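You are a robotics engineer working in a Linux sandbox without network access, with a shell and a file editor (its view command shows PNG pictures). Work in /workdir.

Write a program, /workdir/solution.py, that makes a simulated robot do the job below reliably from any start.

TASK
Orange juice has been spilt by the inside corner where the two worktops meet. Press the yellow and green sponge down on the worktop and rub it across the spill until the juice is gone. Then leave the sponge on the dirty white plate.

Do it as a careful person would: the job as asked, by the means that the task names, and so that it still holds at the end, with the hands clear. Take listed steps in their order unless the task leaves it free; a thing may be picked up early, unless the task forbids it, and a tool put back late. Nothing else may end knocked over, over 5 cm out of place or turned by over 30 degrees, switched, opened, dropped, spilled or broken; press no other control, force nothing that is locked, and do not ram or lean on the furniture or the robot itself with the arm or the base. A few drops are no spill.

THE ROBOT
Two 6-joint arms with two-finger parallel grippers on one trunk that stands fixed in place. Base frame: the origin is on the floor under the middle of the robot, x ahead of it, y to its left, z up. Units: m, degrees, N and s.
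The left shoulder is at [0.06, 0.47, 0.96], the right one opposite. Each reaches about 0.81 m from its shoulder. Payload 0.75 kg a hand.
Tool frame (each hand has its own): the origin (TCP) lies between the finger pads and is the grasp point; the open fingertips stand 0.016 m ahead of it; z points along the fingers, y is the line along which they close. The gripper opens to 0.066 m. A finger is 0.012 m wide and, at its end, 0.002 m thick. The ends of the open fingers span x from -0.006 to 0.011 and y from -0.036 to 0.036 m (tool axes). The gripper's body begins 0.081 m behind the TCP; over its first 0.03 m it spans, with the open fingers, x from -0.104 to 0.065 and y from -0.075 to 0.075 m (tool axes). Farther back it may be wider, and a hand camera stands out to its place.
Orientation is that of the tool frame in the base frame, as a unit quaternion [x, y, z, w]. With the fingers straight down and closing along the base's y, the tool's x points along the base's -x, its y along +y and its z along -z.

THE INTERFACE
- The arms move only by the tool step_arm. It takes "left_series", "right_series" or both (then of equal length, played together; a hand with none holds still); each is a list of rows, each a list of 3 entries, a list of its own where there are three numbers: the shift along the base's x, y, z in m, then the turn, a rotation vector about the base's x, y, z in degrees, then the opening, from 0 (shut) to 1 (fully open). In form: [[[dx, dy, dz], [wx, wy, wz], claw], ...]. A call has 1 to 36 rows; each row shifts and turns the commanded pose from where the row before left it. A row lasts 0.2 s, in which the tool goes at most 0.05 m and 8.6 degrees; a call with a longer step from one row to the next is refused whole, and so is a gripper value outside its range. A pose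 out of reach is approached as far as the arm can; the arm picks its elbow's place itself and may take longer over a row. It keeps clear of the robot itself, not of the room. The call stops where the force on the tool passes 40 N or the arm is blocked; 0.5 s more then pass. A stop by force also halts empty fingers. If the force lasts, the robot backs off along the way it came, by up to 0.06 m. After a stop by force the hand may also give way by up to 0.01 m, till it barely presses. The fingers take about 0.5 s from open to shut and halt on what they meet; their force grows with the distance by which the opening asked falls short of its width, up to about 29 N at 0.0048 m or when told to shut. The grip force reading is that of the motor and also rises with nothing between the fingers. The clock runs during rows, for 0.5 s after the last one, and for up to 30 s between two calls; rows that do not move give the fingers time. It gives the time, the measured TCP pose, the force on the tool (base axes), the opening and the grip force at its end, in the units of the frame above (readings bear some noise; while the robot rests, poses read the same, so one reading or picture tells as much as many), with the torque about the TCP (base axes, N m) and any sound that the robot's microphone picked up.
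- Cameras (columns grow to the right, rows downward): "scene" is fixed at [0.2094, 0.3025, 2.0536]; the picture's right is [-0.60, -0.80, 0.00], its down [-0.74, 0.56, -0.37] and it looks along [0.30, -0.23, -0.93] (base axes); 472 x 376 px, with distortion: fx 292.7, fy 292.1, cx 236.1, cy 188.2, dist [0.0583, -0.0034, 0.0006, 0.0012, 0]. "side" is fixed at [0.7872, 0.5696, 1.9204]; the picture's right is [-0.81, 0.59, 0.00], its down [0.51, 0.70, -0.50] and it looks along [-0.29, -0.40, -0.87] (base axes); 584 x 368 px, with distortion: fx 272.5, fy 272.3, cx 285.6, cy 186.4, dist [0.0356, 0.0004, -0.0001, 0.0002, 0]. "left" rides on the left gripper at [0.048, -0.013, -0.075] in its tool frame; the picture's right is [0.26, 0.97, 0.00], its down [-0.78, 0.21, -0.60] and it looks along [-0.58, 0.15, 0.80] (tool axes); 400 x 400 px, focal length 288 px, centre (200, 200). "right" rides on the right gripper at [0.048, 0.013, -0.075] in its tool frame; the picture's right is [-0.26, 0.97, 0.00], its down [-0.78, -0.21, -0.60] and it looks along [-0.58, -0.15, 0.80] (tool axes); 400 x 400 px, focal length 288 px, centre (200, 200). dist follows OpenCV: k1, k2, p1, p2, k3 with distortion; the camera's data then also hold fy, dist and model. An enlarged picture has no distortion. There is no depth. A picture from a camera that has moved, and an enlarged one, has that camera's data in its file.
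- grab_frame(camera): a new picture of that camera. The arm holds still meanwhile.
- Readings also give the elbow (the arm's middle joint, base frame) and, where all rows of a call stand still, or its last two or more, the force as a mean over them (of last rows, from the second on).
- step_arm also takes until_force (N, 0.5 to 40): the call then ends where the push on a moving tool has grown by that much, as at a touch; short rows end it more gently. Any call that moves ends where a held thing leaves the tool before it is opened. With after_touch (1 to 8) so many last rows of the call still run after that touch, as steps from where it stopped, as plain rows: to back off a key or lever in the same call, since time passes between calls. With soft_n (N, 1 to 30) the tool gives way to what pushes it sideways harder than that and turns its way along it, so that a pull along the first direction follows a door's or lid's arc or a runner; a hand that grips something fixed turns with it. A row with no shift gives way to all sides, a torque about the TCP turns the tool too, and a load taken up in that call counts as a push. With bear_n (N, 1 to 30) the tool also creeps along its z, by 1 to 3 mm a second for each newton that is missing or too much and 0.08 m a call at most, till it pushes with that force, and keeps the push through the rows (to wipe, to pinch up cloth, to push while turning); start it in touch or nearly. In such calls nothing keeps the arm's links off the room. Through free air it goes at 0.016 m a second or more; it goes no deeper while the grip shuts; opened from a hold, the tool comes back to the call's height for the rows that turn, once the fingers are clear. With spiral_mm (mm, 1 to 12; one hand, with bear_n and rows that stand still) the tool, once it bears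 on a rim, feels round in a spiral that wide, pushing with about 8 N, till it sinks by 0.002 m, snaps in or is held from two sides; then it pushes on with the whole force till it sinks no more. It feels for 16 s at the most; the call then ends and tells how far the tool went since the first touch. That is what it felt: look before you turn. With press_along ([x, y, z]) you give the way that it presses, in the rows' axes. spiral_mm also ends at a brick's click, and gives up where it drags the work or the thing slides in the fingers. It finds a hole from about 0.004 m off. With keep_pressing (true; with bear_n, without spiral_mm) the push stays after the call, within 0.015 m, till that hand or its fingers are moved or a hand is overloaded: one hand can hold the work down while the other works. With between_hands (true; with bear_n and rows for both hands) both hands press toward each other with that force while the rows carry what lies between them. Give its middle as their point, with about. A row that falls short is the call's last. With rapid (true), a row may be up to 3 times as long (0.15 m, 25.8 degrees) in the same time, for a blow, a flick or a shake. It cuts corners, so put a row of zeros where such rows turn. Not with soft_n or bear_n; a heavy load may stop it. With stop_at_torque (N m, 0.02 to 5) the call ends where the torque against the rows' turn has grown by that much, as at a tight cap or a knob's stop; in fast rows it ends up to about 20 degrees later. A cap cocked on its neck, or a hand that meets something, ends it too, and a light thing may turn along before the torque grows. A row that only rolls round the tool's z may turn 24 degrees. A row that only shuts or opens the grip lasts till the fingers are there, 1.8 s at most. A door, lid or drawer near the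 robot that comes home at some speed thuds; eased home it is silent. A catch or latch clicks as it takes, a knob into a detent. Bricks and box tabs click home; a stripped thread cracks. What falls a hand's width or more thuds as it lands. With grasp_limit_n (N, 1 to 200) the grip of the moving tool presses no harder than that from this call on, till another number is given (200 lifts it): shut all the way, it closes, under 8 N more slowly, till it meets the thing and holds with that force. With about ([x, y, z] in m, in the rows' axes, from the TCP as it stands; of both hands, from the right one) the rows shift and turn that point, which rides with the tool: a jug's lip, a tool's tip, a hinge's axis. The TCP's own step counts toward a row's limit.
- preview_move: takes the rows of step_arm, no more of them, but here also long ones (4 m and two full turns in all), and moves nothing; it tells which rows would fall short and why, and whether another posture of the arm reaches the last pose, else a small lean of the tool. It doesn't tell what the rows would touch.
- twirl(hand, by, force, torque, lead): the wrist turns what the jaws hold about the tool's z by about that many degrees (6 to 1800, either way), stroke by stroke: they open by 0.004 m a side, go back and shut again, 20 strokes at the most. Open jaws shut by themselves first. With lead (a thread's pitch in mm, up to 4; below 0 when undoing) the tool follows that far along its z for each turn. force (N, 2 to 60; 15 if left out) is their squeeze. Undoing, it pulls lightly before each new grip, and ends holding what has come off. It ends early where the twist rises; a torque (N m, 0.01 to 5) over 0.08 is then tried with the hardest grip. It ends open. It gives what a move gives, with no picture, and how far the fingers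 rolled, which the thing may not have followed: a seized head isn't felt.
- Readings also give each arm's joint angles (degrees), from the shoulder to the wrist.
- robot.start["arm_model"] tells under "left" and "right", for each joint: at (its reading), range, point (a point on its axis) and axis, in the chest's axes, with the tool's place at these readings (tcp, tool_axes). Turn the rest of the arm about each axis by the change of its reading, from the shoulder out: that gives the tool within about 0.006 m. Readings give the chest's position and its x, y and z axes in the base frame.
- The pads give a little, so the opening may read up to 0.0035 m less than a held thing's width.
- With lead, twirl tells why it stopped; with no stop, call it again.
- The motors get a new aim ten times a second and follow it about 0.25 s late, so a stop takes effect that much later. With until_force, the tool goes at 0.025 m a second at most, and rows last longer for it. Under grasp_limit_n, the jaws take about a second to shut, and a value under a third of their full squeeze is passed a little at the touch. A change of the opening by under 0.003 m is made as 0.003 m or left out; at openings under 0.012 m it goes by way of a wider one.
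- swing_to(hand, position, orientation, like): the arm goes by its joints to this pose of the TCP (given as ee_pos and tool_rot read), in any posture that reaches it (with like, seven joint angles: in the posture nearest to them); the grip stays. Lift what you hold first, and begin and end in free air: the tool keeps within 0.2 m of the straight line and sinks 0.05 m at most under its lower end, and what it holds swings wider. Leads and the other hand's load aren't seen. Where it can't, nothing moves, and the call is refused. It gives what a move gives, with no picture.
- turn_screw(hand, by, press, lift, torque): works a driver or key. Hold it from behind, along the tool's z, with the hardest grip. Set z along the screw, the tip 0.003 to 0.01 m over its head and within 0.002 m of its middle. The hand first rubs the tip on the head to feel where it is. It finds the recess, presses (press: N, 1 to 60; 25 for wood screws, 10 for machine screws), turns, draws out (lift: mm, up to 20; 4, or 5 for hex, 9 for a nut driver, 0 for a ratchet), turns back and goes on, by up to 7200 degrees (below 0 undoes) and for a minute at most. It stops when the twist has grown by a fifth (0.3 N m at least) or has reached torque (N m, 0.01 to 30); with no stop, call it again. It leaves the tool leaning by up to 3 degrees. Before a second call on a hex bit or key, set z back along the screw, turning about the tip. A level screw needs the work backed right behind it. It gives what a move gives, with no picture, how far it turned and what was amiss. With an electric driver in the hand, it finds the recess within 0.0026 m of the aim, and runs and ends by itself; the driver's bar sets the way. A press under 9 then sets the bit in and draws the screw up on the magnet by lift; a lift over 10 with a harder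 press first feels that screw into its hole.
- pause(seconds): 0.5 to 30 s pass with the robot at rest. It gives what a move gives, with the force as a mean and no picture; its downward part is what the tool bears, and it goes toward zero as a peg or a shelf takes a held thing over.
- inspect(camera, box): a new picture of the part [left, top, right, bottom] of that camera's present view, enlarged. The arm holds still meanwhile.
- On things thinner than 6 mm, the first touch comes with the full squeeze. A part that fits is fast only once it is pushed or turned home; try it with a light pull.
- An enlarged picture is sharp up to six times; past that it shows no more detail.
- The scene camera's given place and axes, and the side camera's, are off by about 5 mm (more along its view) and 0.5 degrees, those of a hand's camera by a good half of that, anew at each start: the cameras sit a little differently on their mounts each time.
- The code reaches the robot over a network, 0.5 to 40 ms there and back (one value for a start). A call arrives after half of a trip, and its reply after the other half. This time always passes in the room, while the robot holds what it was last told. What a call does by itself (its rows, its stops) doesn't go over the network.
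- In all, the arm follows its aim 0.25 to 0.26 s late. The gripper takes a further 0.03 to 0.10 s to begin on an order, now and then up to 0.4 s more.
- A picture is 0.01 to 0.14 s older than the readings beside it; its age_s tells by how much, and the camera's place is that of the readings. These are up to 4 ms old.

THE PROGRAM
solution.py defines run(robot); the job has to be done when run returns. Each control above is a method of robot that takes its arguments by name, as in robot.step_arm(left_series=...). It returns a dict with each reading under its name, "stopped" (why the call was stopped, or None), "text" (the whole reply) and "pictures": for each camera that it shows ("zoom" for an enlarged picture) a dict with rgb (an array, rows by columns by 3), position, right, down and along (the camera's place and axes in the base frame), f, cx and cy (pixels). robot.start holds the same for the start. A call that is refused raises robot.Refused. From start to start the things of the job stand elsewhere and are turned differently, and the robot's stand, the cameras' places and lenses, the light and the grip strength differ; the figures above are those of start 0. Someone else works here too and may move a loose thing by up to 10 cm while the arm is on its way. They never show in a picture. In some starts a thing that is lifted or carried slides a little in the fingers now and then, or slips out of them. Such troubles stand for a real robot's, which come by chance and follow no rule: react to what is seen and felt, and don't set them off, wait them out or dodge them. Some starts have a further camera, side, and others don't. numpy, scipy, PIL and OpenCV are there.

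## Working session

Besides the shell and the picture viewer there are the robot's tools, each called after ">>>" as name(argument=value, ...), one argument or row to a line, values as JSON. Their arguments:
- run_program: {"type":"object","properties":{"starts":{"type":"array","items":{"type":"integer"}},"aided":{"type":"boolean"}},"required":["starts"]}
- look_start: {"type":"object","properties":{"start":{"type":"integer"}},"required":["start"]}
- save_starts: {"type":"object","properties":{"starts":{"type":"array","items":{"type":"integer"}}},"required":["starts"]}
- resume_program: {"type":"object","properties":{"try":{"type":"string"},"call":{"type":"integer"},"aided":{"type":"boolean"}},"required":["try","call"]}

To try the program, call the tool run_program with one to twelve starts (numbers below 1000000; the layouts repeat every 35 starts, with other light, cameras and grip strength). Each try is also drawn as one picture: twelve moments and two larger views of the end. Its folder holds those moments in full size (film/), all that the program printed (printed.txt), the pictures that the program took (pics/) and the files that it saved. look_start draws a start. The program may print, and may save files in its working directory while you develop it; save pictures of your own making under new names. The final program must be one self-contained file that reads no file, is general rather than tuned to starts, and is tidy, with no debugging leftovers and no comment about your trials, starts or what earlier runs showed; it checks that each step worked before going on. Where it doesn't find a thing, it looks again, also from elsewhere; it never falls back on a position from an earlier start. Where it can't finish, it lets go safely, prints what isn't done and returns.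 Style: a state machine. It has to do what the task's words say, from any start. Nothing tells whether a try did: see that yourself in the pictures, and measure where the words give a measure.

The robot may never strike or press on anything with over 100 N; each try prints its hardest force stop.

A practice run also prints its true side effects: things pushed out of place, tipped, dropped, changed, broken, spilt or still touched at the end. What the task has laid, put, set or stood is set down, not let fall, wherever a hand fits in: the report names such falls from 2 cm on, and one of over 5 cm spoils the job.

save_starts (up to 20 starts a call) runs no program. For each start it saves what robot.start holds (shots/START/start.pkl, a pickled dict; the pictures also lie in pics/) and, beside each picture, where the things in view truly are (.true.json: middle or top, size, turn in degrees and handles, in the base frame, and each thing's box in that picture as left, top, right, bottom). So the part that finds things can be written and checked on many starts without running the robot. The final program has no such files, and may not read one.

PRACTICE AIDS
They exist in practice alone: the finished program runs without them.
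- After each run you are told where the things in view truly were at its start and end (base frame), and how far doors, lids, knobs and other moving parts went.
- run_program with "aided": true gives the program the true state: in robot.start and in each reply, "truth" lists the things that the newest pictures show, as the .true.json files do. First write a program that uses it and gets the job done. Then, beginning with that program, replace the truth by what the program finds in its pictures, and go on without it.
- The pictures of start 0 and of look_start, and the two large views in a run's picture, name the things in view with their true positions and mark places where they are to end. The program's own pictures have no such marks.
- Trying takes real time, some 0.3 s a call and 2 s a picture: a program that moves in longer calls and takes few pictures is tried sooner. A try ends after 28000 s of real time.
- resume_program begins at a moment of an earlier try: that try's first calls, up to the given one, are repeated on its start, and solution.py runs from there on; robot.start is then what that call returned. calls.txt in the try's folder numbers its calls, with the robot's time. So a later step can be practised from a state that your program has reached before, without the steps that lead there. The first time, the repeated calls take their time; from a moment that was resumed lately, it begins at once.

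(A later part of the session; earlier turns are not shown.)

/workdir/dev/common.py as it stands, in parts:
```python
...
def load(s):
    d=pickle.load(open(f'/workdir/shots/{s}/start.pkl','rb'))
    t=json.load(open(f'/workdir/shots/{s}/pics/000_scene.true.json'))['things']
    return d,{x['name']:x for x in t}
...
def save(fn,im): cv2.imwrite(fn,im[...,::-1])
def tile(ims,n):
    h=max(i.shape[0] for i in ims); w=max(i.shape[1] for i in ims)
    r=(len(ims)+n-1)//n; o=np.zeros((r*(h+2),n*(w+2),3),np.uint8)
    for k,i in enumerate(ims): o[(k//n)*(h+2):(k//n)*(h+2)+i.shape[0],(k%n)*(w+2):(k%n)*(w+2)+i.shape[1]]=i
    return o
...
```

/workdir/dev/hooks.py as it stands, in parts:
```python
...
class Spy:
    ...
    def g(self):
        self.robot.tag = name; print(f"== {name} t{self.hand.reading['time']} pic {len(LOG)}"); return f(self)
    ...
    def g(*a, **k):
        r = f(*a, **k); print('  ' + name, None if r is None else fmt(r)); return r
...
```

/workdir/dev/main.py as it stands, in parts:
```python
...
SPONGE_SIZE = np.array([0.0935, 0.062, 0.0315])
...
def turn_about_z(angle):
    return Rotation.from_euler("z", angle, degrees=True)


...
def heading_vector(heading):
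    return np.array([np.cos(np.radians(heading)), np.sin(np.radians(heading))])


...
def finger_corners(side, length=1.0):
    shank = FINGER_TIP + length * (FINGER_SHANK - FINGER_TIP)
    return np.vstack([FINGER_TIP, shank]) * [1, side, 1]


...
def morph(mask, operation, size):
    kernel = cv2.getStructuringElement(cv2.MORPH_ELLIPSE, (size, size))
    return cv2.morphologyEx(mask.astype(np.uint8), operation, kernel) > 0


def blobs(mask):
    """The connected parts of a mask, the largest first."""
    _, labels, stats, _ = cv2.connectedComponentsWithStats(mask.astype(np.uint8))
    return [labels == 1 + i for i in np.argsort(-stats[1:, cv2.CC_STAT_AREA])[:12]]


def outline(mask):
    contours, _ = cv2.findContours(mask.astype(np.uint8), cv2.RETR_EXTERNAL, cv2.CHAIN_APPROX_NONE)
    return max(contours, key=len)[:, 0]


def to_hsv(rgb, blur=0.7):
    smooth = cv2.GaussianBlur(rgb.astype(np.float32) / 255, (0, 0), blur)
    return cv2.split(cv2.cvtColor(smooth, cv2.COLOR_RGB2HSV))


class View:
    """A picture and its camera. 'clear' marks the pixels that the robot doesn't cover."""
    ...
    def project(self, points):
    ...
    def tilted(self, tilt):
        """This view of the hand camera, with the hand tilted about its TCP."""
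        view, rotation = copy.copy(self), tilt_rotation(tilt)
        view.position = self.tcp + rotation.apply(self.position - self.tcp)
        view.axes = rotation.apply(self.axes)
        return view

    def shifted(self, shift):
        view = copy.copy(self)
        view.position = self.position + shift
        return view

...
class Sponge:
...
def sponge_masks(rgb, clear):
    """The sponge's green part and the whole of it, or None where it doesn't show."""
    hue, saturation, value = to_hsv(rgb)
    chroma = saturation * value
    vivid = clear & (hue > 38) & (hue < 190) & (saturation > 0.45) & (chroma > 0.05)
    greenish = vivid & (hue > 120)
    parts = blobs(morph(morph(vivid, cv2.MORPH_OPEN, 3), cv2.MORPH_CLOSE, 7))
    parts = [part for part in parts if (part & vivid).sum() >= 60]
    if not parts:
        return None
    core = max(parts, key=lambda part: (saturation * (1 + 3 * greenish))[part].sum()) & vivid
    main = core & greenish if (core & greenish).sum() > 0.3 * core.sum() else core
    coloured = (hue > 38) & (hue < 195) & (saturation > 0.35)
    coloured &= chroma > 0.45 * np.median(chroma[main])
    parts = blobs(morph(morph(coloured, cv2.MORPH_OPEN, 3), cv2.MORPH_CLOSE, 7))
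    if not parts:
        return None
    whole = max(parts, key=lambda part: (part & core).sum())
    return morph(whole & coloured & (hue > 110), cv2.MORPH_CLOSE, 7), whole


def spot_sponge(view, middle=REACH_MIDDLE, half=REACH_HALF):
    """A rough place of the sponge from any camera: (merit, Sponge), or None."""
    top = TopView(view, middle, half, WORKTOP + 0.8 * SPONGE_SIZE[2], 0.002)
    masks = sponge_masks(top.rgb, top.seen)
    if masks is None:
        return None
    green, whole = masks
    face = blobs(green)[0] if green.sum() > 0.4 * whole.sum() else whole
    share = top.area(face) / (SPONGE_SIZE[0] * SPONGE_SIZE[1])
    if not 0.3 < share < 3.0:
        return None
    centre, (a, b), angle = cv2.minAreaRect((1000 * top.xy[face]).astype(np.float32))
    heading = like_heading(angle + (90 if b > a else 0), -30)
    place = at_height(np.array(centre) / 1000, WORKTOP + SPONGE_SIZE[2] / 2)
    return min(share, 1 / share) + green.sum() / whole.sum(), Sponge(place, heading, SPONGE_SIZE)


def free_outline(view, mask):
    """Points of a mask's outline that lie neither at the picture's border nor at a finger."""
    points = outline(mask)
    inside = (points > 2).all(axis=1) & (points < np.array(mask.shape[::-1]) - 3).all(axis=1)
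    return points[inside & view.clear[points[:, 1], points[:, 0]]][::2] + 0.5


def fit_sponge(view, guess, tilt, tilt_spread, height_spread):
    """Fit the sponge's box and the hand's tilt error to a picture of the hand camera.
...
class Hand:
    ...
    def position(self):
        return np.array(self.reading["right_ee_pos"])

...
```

View /workdir/dev/a.png

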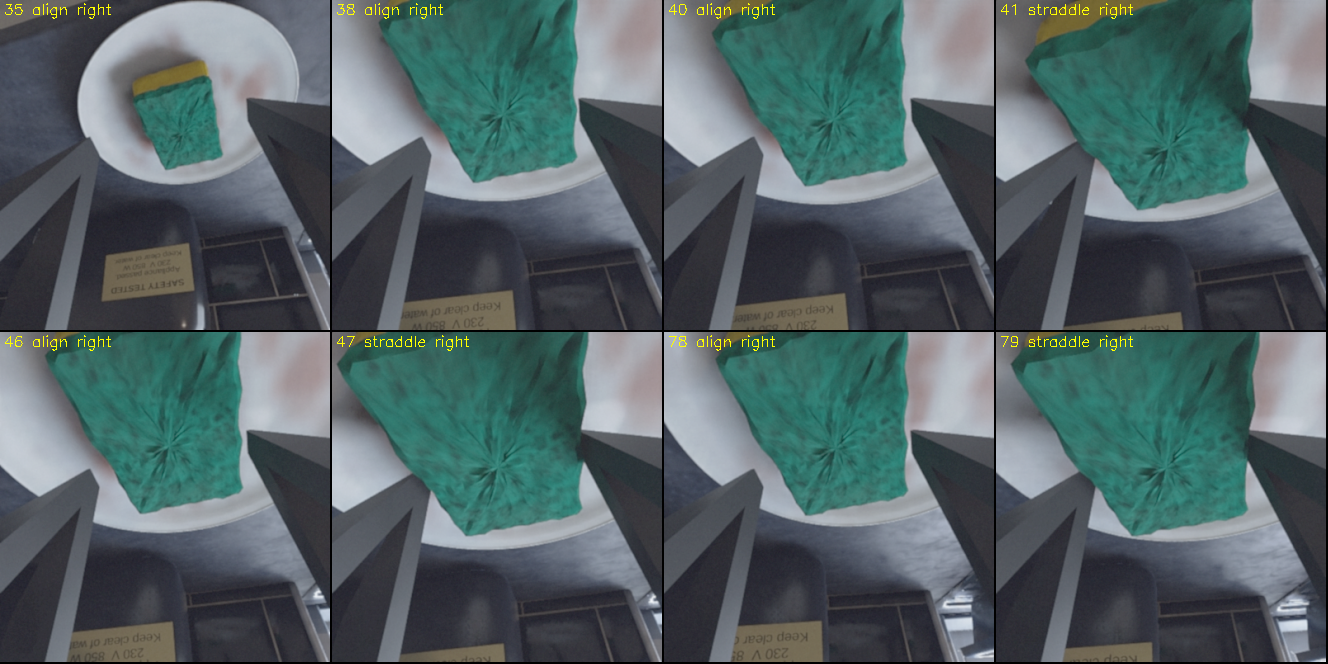

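```bash
cd /workdir; cat dev/common.py | head -40; cat > dev/dent.py <<'E'
import sys,re,glob; sys.path.insert(0,'/workdir/dev')
import pickle, numpy as np
exec(open('/workdir/dev/main.py').read())
import common as C
def viewof(e):
    v=View(e['pic']); R=Rotation.from_quat(e['rot']); v=v.shifted(R.apply(e['mount'])); v.tcp=e['pos']
    f=np.zeros(v.clear.shape,np.uint8)
    for side in (-1,1):
        px=v.project(v.tcp+R.apply(finger_corners(side,4.0))); cv2.fillConvexPoly(f,cv2.convexHull(px.astype(np.int32)),1)
    v.clear=~morph(f,cv2.MORPH_DILATE,19); return v,R
def dents(v,sp,tilt):
    green=blobs(sponge_masks(v.rgb,v.clear)[0])[0]
    vt=v.tilted(tilt); pts=outline(green)+0.5
    # back-project on top plane
    d=np.c_[(pts-vt.centre)/vt.focal,np.ones(len(pts))]@vt.axes
    P=vt.position+d*((sp.top-vt.position[2])/d[:,2])[:,None]
    L=turn_about_z(sp.heading).inv().apply(P-sp.middle)
    near=np.abs(L[:,0])<0.012
    return [np.median(s*L[near&(s*L[:,1]>0.015),1])*1000 for s in (1,-1)]
if __name__=='__main__':
  for pat in sys.argv[1:]:
    for r in sorted(glob.glob('/workdir/runs/'+pat)):
        lines=open(r+'/log.txt').read().split('\n'); L=None; last=None
        for i,l in enumerate(lines):
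            m=re.search(r'fit_sponge misfit (\S+) at \[(.*?)\] h (\S+) z(\S+) tilt \[(.*?)\]',l)
            if m: last=m
            if l.startswith('== straddle'):
                L=L or pickle.load(open(r+'/log.pkl','rb')); k=int(l.split()[-1])
                sp=Sponge(np.array(last[2].split(),float),float(last[3]),SPONGE_SIZE); tilt=np.array(last[5].split(),float)
                nx=[x for x in lines[i:i+10] if 'fit_sponge' in x or 'ROLL' in x][:2]
                a=dents(viewof(L[k-1])[0],sp,tilt); b=dents(viewof(L[k])[0],sp,tilt)
                asd=[(sp.middle-L[j]['pos'])[:2]@heading_vector(sp.heading+90)*1000 for j in (k-1,k)]
                print(r.split('/')[-1],k,'mis',nx[0].split()[2],nx[1].strip(),'aside %.1f %.1f'%tuple(asd),'before %.1f %.1f'%tuple(a),'change L %.1f R %.1f'%(b[0]-a[0],b[1]-a[1]),'  diff %.1f'%((b[0]-a[0])-(b[1]-a[1])))
E
python3 dev/dent.py '016_*' '015_*' '014_*'
```

```text
import pickle, json, numpy as np, cv2
def load(s):
    d=pickle.load(open(f'/workdir/shots/{s}/start.pkl','rb'))
    t=json.load(open(f'/workdir/shots/{s}/pics/000_scene.true.json'))['things']
    return d,{x['name']:x for x in t}
def proj(p,P):
    P=np.asarray(P,float)-np.asarray(p['position'])
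    x=P@np.asarray(p['right']); y=P@np.asarray(p['down']); z=P@np.asarray(p['along'])
    z=np.where(z>1e-3,z,np.nan)
    x=x/z;y=y/z
    if p.get('dist') is not None:
        k1,k2,p1,p2,k3=p['dist']; r=x*x+y*y; g=1+k1*r+k2*r*r+k3*r**3
        x,y=x*g+2*p1*x*y+p2*(r+2*x*x), y*g+p1*(r+2*y*y)+2*p2*x*y
    return np.stack([p['f']*x+p['cx'],p.get('fy',p['f'])*y+p['cy']],-1)
def ortho(p,x0,x1,y0,y1,z,res=0.002):
    # up = +x, left = +y
    xs=np.arange(x1,x0,-res); ys=np.arange(y1,y0,-res)
    X,Y=np.meshgrid(xs,ys,indexing='ij')
    uv=np.nan_to_num(proj(p,np.stack([X,Y,np.full_like(X,z)],-1)),nan=-10).astype(np.float32)-0.5
    return cv2.remap(p['rgb'],uv[...,0],uv[...,1],cv2.INTER_CUBIC)
def gam(im,g=0.6): return (255*(im/255.)**g).astype(np.uint8)
def save(fn,im): cv2.imwrite(fn,im[...,::-1])
def tile(ims,n):
    h=max(i.shape[0] for i in ims); w=max(i.shape[1] for i in ims)
    r=(len(ims)+n-1)//n; o=np.zeros((r*(h+2),n*(w+2),3),np.uint8)
    for k,i in enumerate(ims): o[(k//n)*(h+2):(k//n)*(h+2)+i.shape[0],(k%n)*(w+2):(k%n)*(w+2)+i.shape[1]]=i
    return o
def lab(im,t):
    im=np.ascontiguousarray(im); cv2.putText(im,str(t),(3,14),0,0.5,(255,255,0),1); return im
016_start1 11 mis 0.96 ROLL -0.2 aside 1.8 0.6 before 30.6 30.7 change L -1.9 R -0.5   diff -1.4
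016_start1 21 mis 1.05 ROLL 1.1 aside 0.6 -0.7 before 30.9 30.9 change L -1.8 R -1.1   diff -0.7
016_start1 27 mis 0.81 ROLL 1.5 aside -0.2 -2.3 before 30.7 31.0 change L -0.3 R -0.8   diff 0.5
016_start1 33 mis 0.85 ROLL 0.4 aside -1.3 -1.9 before 30.9 30.9 change L -1.0 R -0.6   diff -0.4
016_start15 9 mis 0.78 ROLL 0.4 aside 0.5 1.0 before 30.7 30.6 change L -1.6 R 0.2   diff -1.8
016_start2 11 mis 0.97 ROLL 0.1 aside 0.8 0.7 before 30.6 30.8 change L -2.6 R -0.4   diff -2.2
016_start2 21 mis 1.81 ROLL -0.8 aside 1.2 2.4 before 30.6 30.6 change L -2.3 R -0.1   diff -2.2
016_start22 11 mis 1.04 ROLL -0.0 aside 1.8 0.5 before 30.8 30.8 change L -2.7 R -0.5   diff -2.2
016_start22 41 mis 2.90 ROLL -4.2 aside 1.0 0.8 before 30.6 30.3 change L -0.6 R -0.6   diff 0.0
016_start22 47 mis 2.55 ROLL -18.0 aside 1.5 0.2 before 30.6 30.4 change L -3.4 R 0.8   diff -4.2
016_start22 53 mis 3.36 ROLL -20.8 aside 3.2 1.4 before 30.7 30.5 change L -2.5 R 0.1   diff -2.6
016_start22 60 mis 3.43 ROLL -20.7 aside 2.8 1.5 before 30.8 30.5 change L -3.0 R 0.3   diff -3.3
016_start22 66 mis 3.17 ROLL -20.8 aside 3.0 1.3 before 30.4 30.4 change L -2.8 R 0.1   diff -3.0
016_start22 73 mis 2.75 ROLL -13.0 aside 3.2 1.9 before 30.8 30.5 change L -2.6 R 0.1   diff -2.7
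016_start22 79 mis 2.23 ROLL -0.7 aside 2.3 1.5 before 30.5 30.4 change L -1.3 R 0.1   diff -1.4
016_start25 12 mis 0.90 ROLL 0.4 aside 1.5 1.2 before 30.5 30.7 change L -2.5 R -0.3   diff -2.3
016_start26 11 mis 1.25 ROLL 0.1 aside 1.2 0.4 before 30.7 30.7 change L -3.1 R 0.5   diff -3.6
016_start26 19 mis 1.05 ROLL 0.0 aside 1.0 0.5 before 30.8 30.9 change L -3.7 R 0.5   diff -4.2
016_start28 13 mis 0.79 ROLL 0.5 aside 1.1 1.7 before 30.7 30.7 change L -3.1 R 0.7   diff -3.7
016_start28 23 mis 1.32 ROLL -2.3 aside 0.3 -1.6 before 30.7 30.5 change L -6.4 R -4.8   diff -1.6
016_start28 30 mis 1.32 ROLL -1.1 aside 1.4 -1.1 before 30.9 30.6 change L -5.0 R 0.4   diff -5.4
016_start28 36 mis 1.67 ROLL -1.0 aside 3.3 0.7 before 30.7 30.5 change L -6.2 R 0.5   diff -6.7
016_start30 11 mis 1.17 ROLL -0.6 aside 0.8 1.0 before 31.1 31.0 change L -3.2 R 0.4   diff -3.6
016_start31 11 mis 0.86 ROLL 0.3 aside 0.9 0.1 before 30.7 30.6 change L -2.2 R -0.9   diff -1.4
016_start31 25 mis 0.56 ROLL 0.4 aside 1.8 -1.2 before 30.5 30.5 change L -0.9 R -0.5   diff -0.4
016_start32 11 mis 1.00 ROLL 0.2 aside 0.5 -0.1 before 30.4 30.7 change L -2.2 R 0.1   diff -2.3
016_start32 33 mis 1.79 ROLL -2.7 aside 1.2 0.0 before 30.8 30.4 change L -4.9 R 0.0   diff -4.9
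016_start32 40 mis 1.49 ROLL -0.0 aside 2.8 0.2 before 30.6 30.5 change L -4.2 R -0.3   diff -4.0
016_start33 12 mis 0.95 ROLL 0.4 aside 1.7 1.8 before 30.7 30.7 change L -3.9 R 0.0   diff -4.0
016_start33 65 mis 1.78 ROLL 1.5 aside 0.3 -1.0 before 31.0 31.0 change L -2.4 R -3.4   diff 1.0
016_start33 71 mis 0.54 ROLL -1.0 aside -0.3 -3.1 before 30.9 30.8 change L -0.6 R -5.8   diff 5.2
016_start7 11 mis 1.24 ROLL -0.0 aside 0.6 -0.2 before 30.6 30.8 change L -3.8 R 0.1   diff -4.0
016_start7 22 mis 1.50 ROLL 2.3 aside 0.7 2.8 before 30.8 30.5 change L -3.7 R 0.1   diff -3.7
016_start7 28 mis 0.68 ROLL -0.5 aside -0.7 0.7 before 30.7 30.8 change L -1.0 R 0.1   diff -1.1
015_start11 12 mis 0.88 ROLL 0.0 aside 0.7 1.1 before 30.8 30.8 change L -2.2 R -0.3   diff -1.9
015_start12 11 mis 0.85 ROLL 0.3 aside 0.6 -0.5 before 30.6 30.6 change L -2.8 R 0.7   diff -3.5
015_start13 11 mis 0.90 ROLL 0.3 aside -0.2 -0.0 before 30.7 30.7 change L -3.1 R 0.0   diff -3.1
015_start14 11 mis 0.88 ROLL 0.2 aside 1.3 0.2 before 30.6 30.7 change L -2.2 R 0.2   diff -2.5
015_start16 11 mis 0.86 ROLL 0.2 aside 0.8 0.7 before 30.7 30.6 change L -3.2 R -0.1   diff -3.1
015_start17 11 mis 0.83 ROLL -0.2 aside 0.4 0.4 before 30.7 30.6 change L -1.9 R -0.5   diff -1.3
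015_start18 11 mis 0.87 ROLL -0.3 aside -0.1 0.1 before 30.7 30.8 change L -2.6 R 0.4   diff -3.0
015_start19 11 mis 0.72 ROLL -2.3 aside -0.2 -1.2 before 30.7 30.6 change L -2.3 R -3.9   diff 1.6
015_start19 17 mis 0.84 ROLL 0.3 aside 1.2 0.7 before 30.7 30.7 change L -3.1 R 1.1   diff -4.2
015_start20 11 mis 1.03 ROLL -0.1 aside -0.2 -1.4 before 30.7 30.9 change L -2.2 R 0.5   diff -2.7
015_start21 11 mis 0.91 ROLL 0.2 aside 0.4 -0.0 before 30.7 30.7 change L -2.5 R 0.1   diff -2.6
015_start23 13 mis 1.40 ROLL -0.0 aside 1.3 1.6 before 30.8 30.7 change L -5.4 R 0.2   diff -5.5
015_start24 11 mis 0.95 ROLL 0.1 aside 1.3 -0.2 before 30.5 30.7 change L -2.4 R -0.2   diff -2.2
014_start0 11 mis 0.77 ROLL 0.0 aside 0.4 -0.5 before 30.6 30.8 change L -1.8 R 0.4   diff -2.2
014_start10 13 mis 0.85 ROLL 0.3 aside 0.5 0.3 before 30.7 30.7 change L -2.4 R 0.2   diff -2.5
014_start3 12 mis 0.92 ROLL 0.4 aside 0.1 0.6 before 30.7 30.8 change L -3.5 R 0.2   diff -3.8
014_start4 11 mis 1.18 ROLL -0.4 aside 0.7 -0.8 before 30.9 31.0 change L -3.3 R -0.0   diff -3.3
014_start5 11 mis 0.85 ROLL 0.1 aside -0.1 0.4 before 30.5 30.7 change L -1.9 R -0.3   diff -1.5
014_start6 11 mis 0.84 ROLL 0.2 aside 0.7 -0.3 before 30.6 30.7 change L -2.0 R -1.2   diff -0.8
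014_start8 11 mis 0.99 ROLL 0.0 aside 1.0 1.0 before 30.8 30.6 change L -3.5 R -0.1   diff -3.4
014_start9 11 mis 0.88 ROLL 0.4 aside 0.3 -0.3 before 30.6 30.7 change L -2.9 R 0.7   diff -3.6
```

```bash
cd /workdir; cat > dev/dent2.py <<'E'
import sys; sys.path.insert(0,'/workdir/dev')
from dent import *
out=[]
for spec in sys.argv[2:]:
    r,idx=spec.split(':'); L=pickle.load(open('/workdir/runs/'+r+'/log.pkl','rb'))
    for i in map(int,idx.split(',')):
        v,R=viewof(L[i]); g=blobs(sponge_masks(v.rgb,v.clear)[0])[0]
        im=C.gam(v.rgb,0.5).copy()
        for p in free_outline(v,g).astype(int): im[p[1],p[0]]=(255,0,0)
        out.append(C.lab(im[:320,:],f'{r} {i}'))
C.save('/workdir/dev/a.png',C.tile(out,int(sys.argv[1])))
E
python3 dev/dent2.py 4 016_start22:41,47,53,79 016_start28:23,36 016_start32:33,40 015_start19:11 016_start7:22 016_start33:71 015_start23:13
```

```text
(no output)
```

View /workdir/dev/a.png

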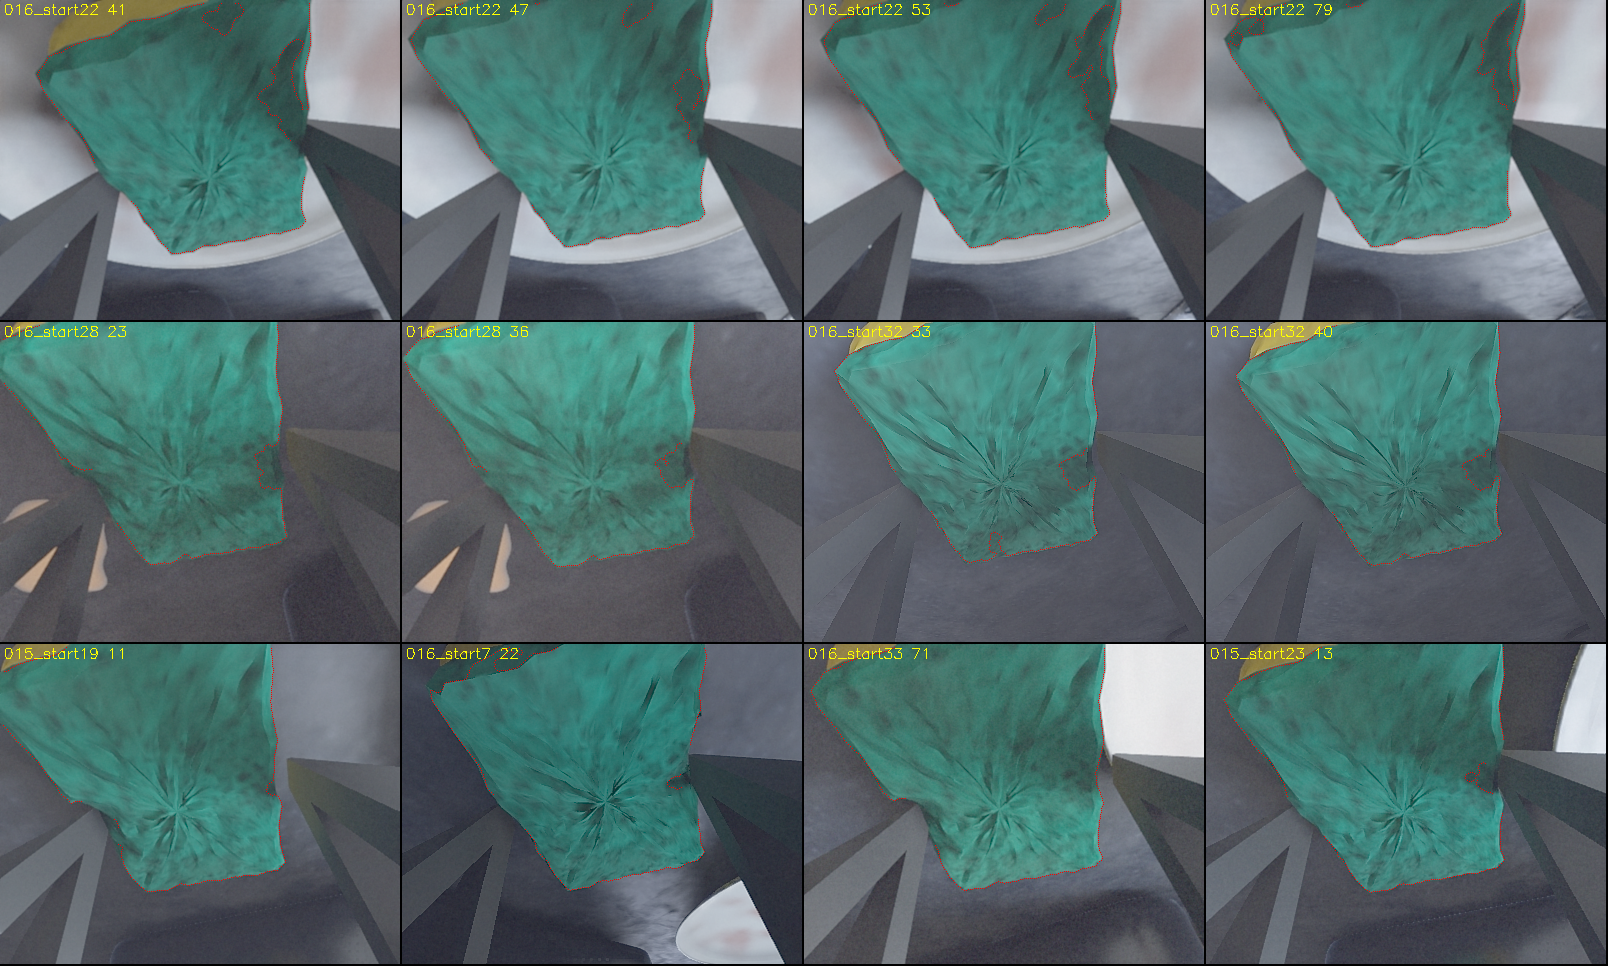

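```bash
cd /workdir; cat > dev/dent3.py <<'E'
import sys; sys.path.insert(0,'/workdir/dev')
from dent import *
out=[]
for spec in sys.argv[2:]:
    r,idx=spec.split(':'); L=pickle.load(open('/workdir/runs/'+r+'/log.pkl','rb'))
    for i in map(int,idx.split(',')):
        v,R=viewof(L[i]); g=blobs(sponge_masks(v.rgb,v.clear)[0])[0]
        h,s,val=to_hsv(v.rgb); ch=s*val; med=np.median(ch[g])
        hull=np.zeros(g.shape,np.uint8); cv2.fillConvexPoly(hull,cv2.convexHull(outline(g)),1)
        notch=morph((hull>0)&~g,cv2.MORPH_OPEN,7)&(h>110)&(h<195)
        if notch.any(): print(r,i,'medchroma %.3f sat %.2f'%(med,np.median(s[g])),'notch ch/med',np.percentile(ch[notch]/med,[5,50]).round(2),'sat',np.percentile(s[notch],[5,50]).round(2),'hue',np.percentile(h[notch],[5,95]).round())
        r_,g_,b_=cv2.split(cv2.GaussianBlur(v.rgb.astype(np.float32),(0,0),0.7))
        gr=(g_-r_)/(g_+r_+6)
        col=[np.clip(ch/med*255,0,255),np.clip(gr*400,0,255)]
        out.append(np.vstack([np.repeat(c.astype(np.uint8)[:280,:,None],3,2) for c in col]))
C.save('/workdir/dev/a.png',C.tile(out,int(sys.argv[1])))
E
python3 dev/dent3.py 4 016_start22:41,53 016_start28:23 016_start32:33  015_start19:11 016_start7:22 016_start33:71 015_start23:13
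```

```text
016_start22 41 medchroma 0.161 sat 0.72 notch ch/med [0.23 0.36] sat [0.49 0.6 ] hue [165. 179.]
016_start22 53 medchroma 0.177 sat 0.73 notch ch/med [0.21 0.36] sat [0.47 0.6 ] hue [166. 179.]
016_start28 23 medchroma 0.186 sat 0.72 notch ch/med [0.15 0.34] sat [0.3  0.52] hue [162. 182.]
016_start32 33 medchroma 0.205 sat 0.70 notch ch/med [0.27 0.37] sat [0.45 0.52] hue [170. 181.]
015_start19 11 medchroma 0.158 sat 0.72 notch ch/med [0.23 0.36] sat [0.37 0.52] hue [170. 191.]
016_start7 22 medchroma 0.172 sat 0.80 notch ch/med [0.19 0.33] sat [0.49 0.65] hue [172. 194.]
016_start33 71 medchroma 0.153 sat 0.70 notch ch/med [0.2  0.37] sat [0.29 0.52] hue [166. 188.]
015_start23 13 medchroma 0.159 sat 0.74 notch ch/med [0.19 0.35] sat [0.31 0.55] hue [168. 191.]
```

View /workdir/dev/a.png

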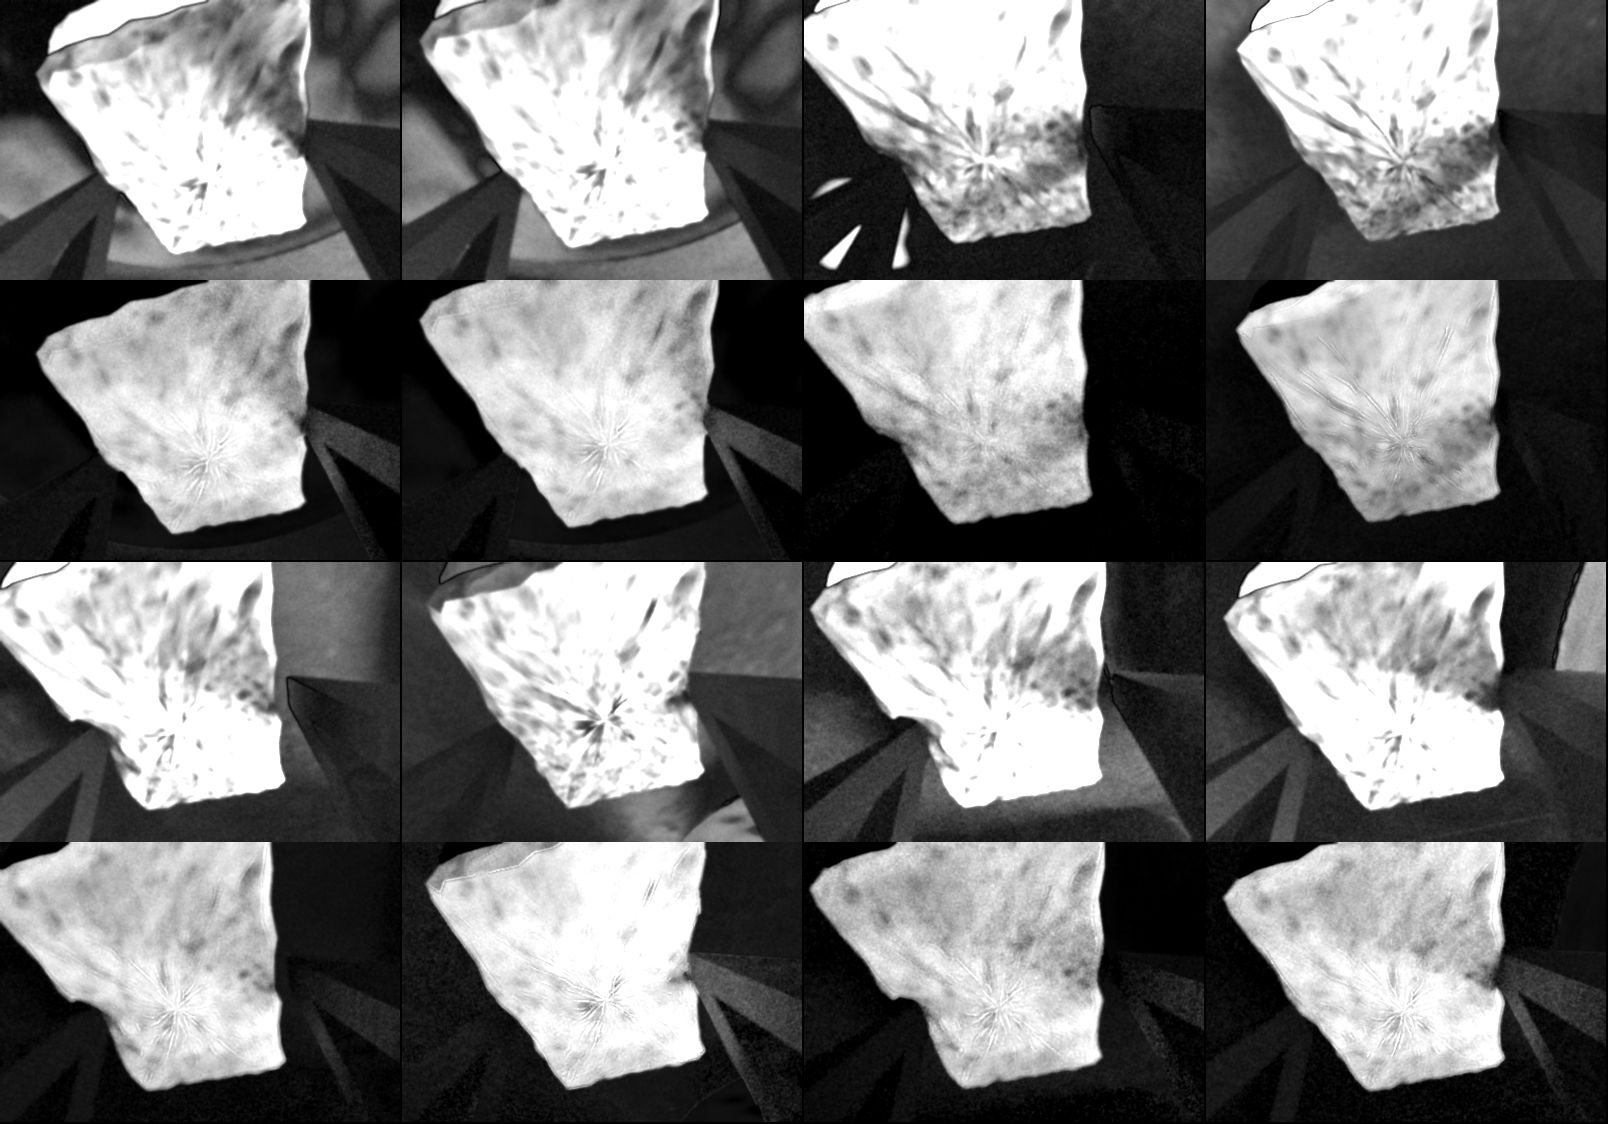

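```bash
cd /workdir; python3 - <<'E'
p='dev/main.py'; s=open(p).read()
old=s[s.index("    coloured = (hue > 38) & (hue < 195)"):s.index("def spot_sponge(")]
new='''    coloured = (hue > 38) & (hue < 195) & (saturation > 0.35)
    lit = coloured & (chroma > 0.45 * np.median(chroma[main]))
    parts = blobs(morph(morph(lit, cv2.MORPH_OPEN, 3), cv2.MORPH_CLOSE, 7))
    if not parts:
        return None
    whole = max(parts, key=lambda part: (part & core).sum())
    hull = cv2.fillConvexPoly(np.zeros(whole.shape, np.uint8), cv2.convexHull(outline(whole)), 1)
    whole = blobs(whole | (coloured & (hull > 0)))[0]   # with the shadows that fall on it
    return morph(whole & coloured & (hue > 110), cv2.MORPH_CLOSE, 7), whole


'''
s=s.replace(old,new); open(p,'w').write(s)
p='dev/dent.py'; s=open(p).read()
s=s.replace("""                print(r.split('/')[-1],k,""","""                f0=fit_sponge(viewof(L[k-1])[0],sp,tilt,1.5,0.004); f=fit_sponge(viewof(L[k])[0],sp,tilt,6.0,0.004)
                print('new mis %.2f roll %5.1f dprev %s'%(f[0]*1000,(f[2]-tilt)@heading_vector(sp.heading),((f0[1].middle-sp.middle)*1000).round(1)),end=' | ')
                print(r.split('/')[-1],k,""").replace("'before %.1f %.1f'%tuple(a),","")
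open(p,'w').write(s)
E
python3 dev/dent.py '016_*' '015_*' '014_*' | sed 's/_start/_/'
```

```text
new mis 0.39 roll  -0.0 dprev [-0.3 -0.1  0.6] | 016_1 11 mis 0.96 ROLL -0.2 aside 1.8 0.6 change L 0.0 R -0.4   diff 0.5
new mis 0.51 roll   1.0 dprev [-0.6  0.3  0.5] | 016_1 21 mis 1.05 ROLL 1.1 aside 0.6 -0.7 change L -0.6 R -1.0   diff 0.4
new mis 0.51 roll   1.3 dprev [-0.6  0.3  0.6] | 016_1 27 mis 0.81 ROLL 1.5 aside -0.2 -2.3 change L 0.3 R -0.9   diff 1.2
new mis 0.49 roll   0.7 dprev [-0.5  0.2  0.6] | 016_1 33 mis 0.85 ROLL 0.4 aside -1.3 -1.9 change L -0.5 R -0.5   diff -0.0
new mis 0.50 roll   0.5 dprev [-0.   0.   0.7] | 016_15 9 mis 0.78 ROLL 0.4 aside 0.5 1.0 change L -0.4 R 0.1   diff -0.5
new mis 0.47 roll   0.4 dprev [-0.  -0.1  0.7] | 016_2 11 mis 0.97 ROLL 0.1 aside 0.8 0.7 change L -0.6 R -0.5   diff -0.1
new mis 0.48 roll  -0.0 dprev [-0.9 -0.4  0.6] | 016_2 21 mis 1.81 ROLL -0.8 aside 1.2 2.4 change L -0.7 R 0.1   diff -0.8
new mis 0.50 roll   0.1 dprev [-0.4 -0.4  0.9] | 016_22 11 mis 1.04 ROLL -0.0 aside 1.8 0.5 change L -0.6 R -0.7   diff 0.1
new mis 0.45 roll   0.1 dprev [-0.2 -0.   0.2] | 016_22 41 mis 2.90 ROLL -4.2 aside 1.0 0.8 change L 1.3 R -0.9   diff 2.2
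new mis 0.52 roll  -0.0 dprev [-0.3 -0.1  0.2] | 016_22 47 mis 2.55 ROLL -18.0 aside 1.5 0.2 change L -0.2 R 1.1   diff -1.3
new mis 0.56 roll   0.4 dprev [0.  0.1 0.4] | 016_22 53 mis 3.36 ROLL -20.8 aside 3.2 1.4 change L -0.0 R 0.5   diff -0.6
new mis 0.52 roll  -0.2 dprev [-0.1 -0.   0.4] | 016_22 60 mis 3.43 ROLL -20.7 aside 2.8 1.5 change L 0.0 R 0.8   diff -0.7
new mis 0.53 roll   0.1 dprev [-0.7 -0.2  0.2] | 016_22 66 mis 3.17 ROLL -20.8 aside 3.0 1.3 change L 0.1 R 0.7   diff -0.6
new mis 0.72 roll   3.1 dprev [-0.9 -0.2  0.5] | 016_22 73 mis 2.75 ROLL -13.0 aside 3.2 1.9 change L 1.3 R 0.7   diff 0.6
new mis 0.55 roll  -0.0 dprev [-1.9 -0.5  0.4] | 016_22 79 mis 2.23 ROLL -0.7 aside 2.3 1.5 change L 0.2 R 0.5   diff -0.4
new mis 0.48 roll   0.4 dprev [-0.4 -0.1  1. ] | 016_25 12 mis 0.90 ROLL 0.4 aside 1.5 1.2 change L -0.3 R -0.3   diff 0.0
new mis 0.44 roll   0.4 dprev [ 0.  -0.2  0.8] | 016_26 11 mis 1.25 ROLL 0.1 aside 1.2 0.4 change L -1.1 R 0.4   diff -1.5
new mis 0.48 roll   0.2 dprev [-3.1 -0.2  1.2] | 016_26 19 mis 1.05 ROLL 0.0 aside 1.0 0.5 change L -1.5 R 0.2   diff -1.7
new mis 0.44 roll   0.5 dprev [-0.4 -0.1  0.7] | 016_28 13 mis 0.79 ROLL 0.5 aside 1.1 1.7 change L -1.5 R 0.5   diff -2.0
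new mis 0.37 roll  -1.9 dprev [-0.1  0.2  0.7] | 016_28 23 mis 1.32 ROLL -2.3 aside 0.3 -1.6 change L -1.4 R -1.7   diff 0.4
new mis 0.41 roll  -0.9 dprev [-0.1  0.1  0.8] | 016_28 30 mis 1.32 ROLL -1.1 aside 1.4 -1.1 change L -1.0 R 0.7   diff -1.7
new mis 0.48 roll  -0.6 dprev [-0.2  0.1  0.8] | 016_28 36 mis 1.67 ROLL -1.0 aside 3.3 0.7 change L -1.6 R 0.5   diff -2.2
new mis 0.45 roll  -0.3 dprev [-3.7 -0.2  1.2] | 016_30 11 mis 1.17 ROLL -0.6 aside 0.8 1.0 change L -1.1 R 0.2   diff -1.3
new mis 0.45 roll   0.2 dprev [-0.5 -0.1  0.8] | 016_31 11 mis 0.86 ROLL 0.3 aside 0.9 0.1 change L -0.2 R -0.9   diff 0.7
new mis 0.45 roll   0.1 dprev [0.2 0.1 0.2] | 016_31 25 mis 0.56 ROLL 0.4 aside 1.8 -1.2 change L 0.3 R -0.5   diff 0.8
new mis 0.55 roll   0.5 dprev [-0.3 -0.1  0.8] | 016_32 11 mis 1.00 ROLL 0.2 aside 0.5 -0.1 change L -0.5 R -0.0   diff -0.5
new mis 0.49 roll  -0.2 dprev [-0.2  0.3  0.8] | 016_32 33 mis 1.79 ROLL -2.7 aside 1.2 0.0 change L -0.5 R 0.1   diff -0.5
new mis 0.45 roll   0.4 dprev [-0.2  0.2  0.7] | 016_32 40 mis 1.49 ROLL -0.0 aside 2.8 0.2 change L -0.4 R -0.0   diff -0.3
new mis 0.46 roll   0.5 dprev [-0.5 -0.2  0.9] | 016_33 12 mis 0.95 ROLL 0.4 aside 1.7 1.8 change L -0.8 R -0.1   diff -0.7
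new mis 0.44 roll   1.4 dprev [ 0.4 -0.3  1.2] | 016_33 65 mis 1.78 ROLL 1.5 aside 0.3 -1.0 change L 2.7 R -3.4   diff 6.1
new mis 0.49 roll  -0.8 dprev [-0.2  0.2  0.7] | 016_33 71 mis 0.54 ROLL -1.0 aside -0.3 -3.1 change L -0.6 R -5.3   diff 4.7
new mis 0.57 roll   0.3 dprev [-0.4 -0.2  0.8] | 016_7 11 mis 1.24 ROLL -0.0 aside 0.6 -0.2 change L -1.0 R -0.1   diff -0.9
new mis 0.75 roll   2.8 dprev [-0.5 -0.6  0.5] | 016_7 22 mis 1.50 ROLL 2.3 aside 0.7 2.8 change L 2.3 R -0.1   diff 2.4
new mis 0.52 roll  -0.0 dprev [-0.3 -0.4  0.4] | 016_7 28 mis 0.68 ROLL -0.5 aside -0.7 0.7 change L -0.4 R 0.2   diff -0.7
new mis 0.45 roll   0.1 dprev [ 0.1 -0.1  0.7] | 015_11 12 mis 0.88 ROLL 0.0 aside 0.7 1.1 change L -0.5 R -0.3   diff -0.2
new mis 0.47 roll   0.3 dprev [-0.6 -0.1  0.8] | 015_12 11 mis 0.85 ROLL 0.3 aside 0.6 -0.5 change L -1.0 R 0.5   diff -1.5
new mis 0.48 roll   0.4 dprev [-0.4 -0.1  0.8] | 015_13 11 mis 0.90 ROLL 0.3 aside -0.2 -0.0 change L -1.5 R -0.1   diff -1.4
new mis 0.47 roll   0.3 dprev [-0.3 -0.1  0.8] | 015_14 11 mis 0.88 ROLL 0.2 aside 1.3 0.2 change L -0.7 R 0.4   diff -1.1
new mis 0.47 roll   0.3 dprev [-0.4 -0.1  0.7] | 015_16 11 mis 0.86 ROLL 0.2 aside 0.8 0.7 change L -1.0 R -0.2   diff -0.8
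new mis 0.40 roll  -0.0 dprev [-0.3 -0.   0.7] | 015_17 11 mis 0.83 ROLL -0.2 aside 0.4 0.4 change L -0.3 R -0.6   diff 0.3
new mis 0.48 roll  -0.1 dprev [-0.  -0.   0.7] | 015_18 11 mis 0.87 ROLL -0.3 aside -0.1 0.1 change L -1.4 R 0.3   diff -1.6
new mis 0.44 roll  -2.1 dprev [-0.4 -0.   0.8] | 015_19 11 mis 0.72 ROLL -2.3 aside -0.2 -1.2 change L -2.3 R -3.1   diff 0.8
new mis 0.43 roll   0.4 dprev [-0.5 -0.   0.7] | 015_19 17 mis 0.84 ROLL 0.3 aside 1.2 0.7 change L -1.9 R 1.0   diff -2.9
new mis 0.52 roll  -0.2 dprev [-0.1 -0.   0.7] | 015_20 11 mis 1.03 ROLL -0.1 aside -0.2 -1.4 change L -1.0 R 0.3   diff -1.4
new mis 0.56 roll   0.4 dprev [-0.3 -0.1  0.8] | 015_21 11 mis 0.91 ROLL 0.2 aside 0.4 -0.0 change L -1.0 R -0.2   diff -0.9
new mis 0.43 roll   0.2 dprev [0.1 0.  1. ] | 015_23 13 mis 1.40 ROLL -0.0 aside 1.3 1.6 change L -1.0 R -0.0   diff -1.0
new mis 0.49 roll   0.3 dprev [-0.4 -0.   1.2] | 015_24 11 mis 0.95 ROLL 0.1 aside 1.3 -0.2 change L -0.8 R -0.2   diff -0.6
new mis 0.49 roll   0.2 dprev [-0.3 -0.1  0.7] | 014_0 11 mis 0.77 ROLL 0.0 aside 0.4 -0.5 change L -1.2 R 0.3   diff -1.4
new mis 0.47 roll   0.4 dprev [-0.5 -0.1  0.8] | 014_10 13 mis 0.85 ROLL 0.3 aside 0.5 0.3 change L -1.1 R 0.1   diff -1.2
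new mis 0.46 roll   0.6 dprev [-0.4 -0.1  0.9] | 014_3 12 mis 0.92 ROLL 0.4 aside 0.1 0.6 change L -1.5 R 0.2   diff -1.7
new mis 0.53 roll  -0.7 dprev [-2.8 -0.2  1.2] | 014_4 11 mis 1.18 ROLL -0.4 aside 0.7 -0.8 change L -1.1 R -0.3   diff -0.8
new mis 0.49 roll   0.6 dprev [-0.2 -0.1  0.9] | 014_5 11 mis 0.85 ROLL 0.1 aside -0.1 0.4 change L -0.6 R -0.5   diff -0.2
new mis 0.49 roll   0.2 dprev [-0.4 -0.1  0.7] | 014_6 11 mis 0.84 ROLL 0.2 aside 0.7 -0.3 change L -0.1 R -1.3   diff 1.2
new mis 0.45 roll   0.1 dprev [-0.2 -0.1  0.7] | 014_8 11 mis 0.99 ROLL 0.0 aside 1.0 1.0 change L -0.8 R -0.3   diff -0.5
new mis 0.52 roll   0.6 dprev [-0.5 -0.1  0.9] | 014_9 11 mis 0.88 ROLL 0.4 aside 0.3 -0.3 change L -1.5 R 0.4   diff -1.9
```

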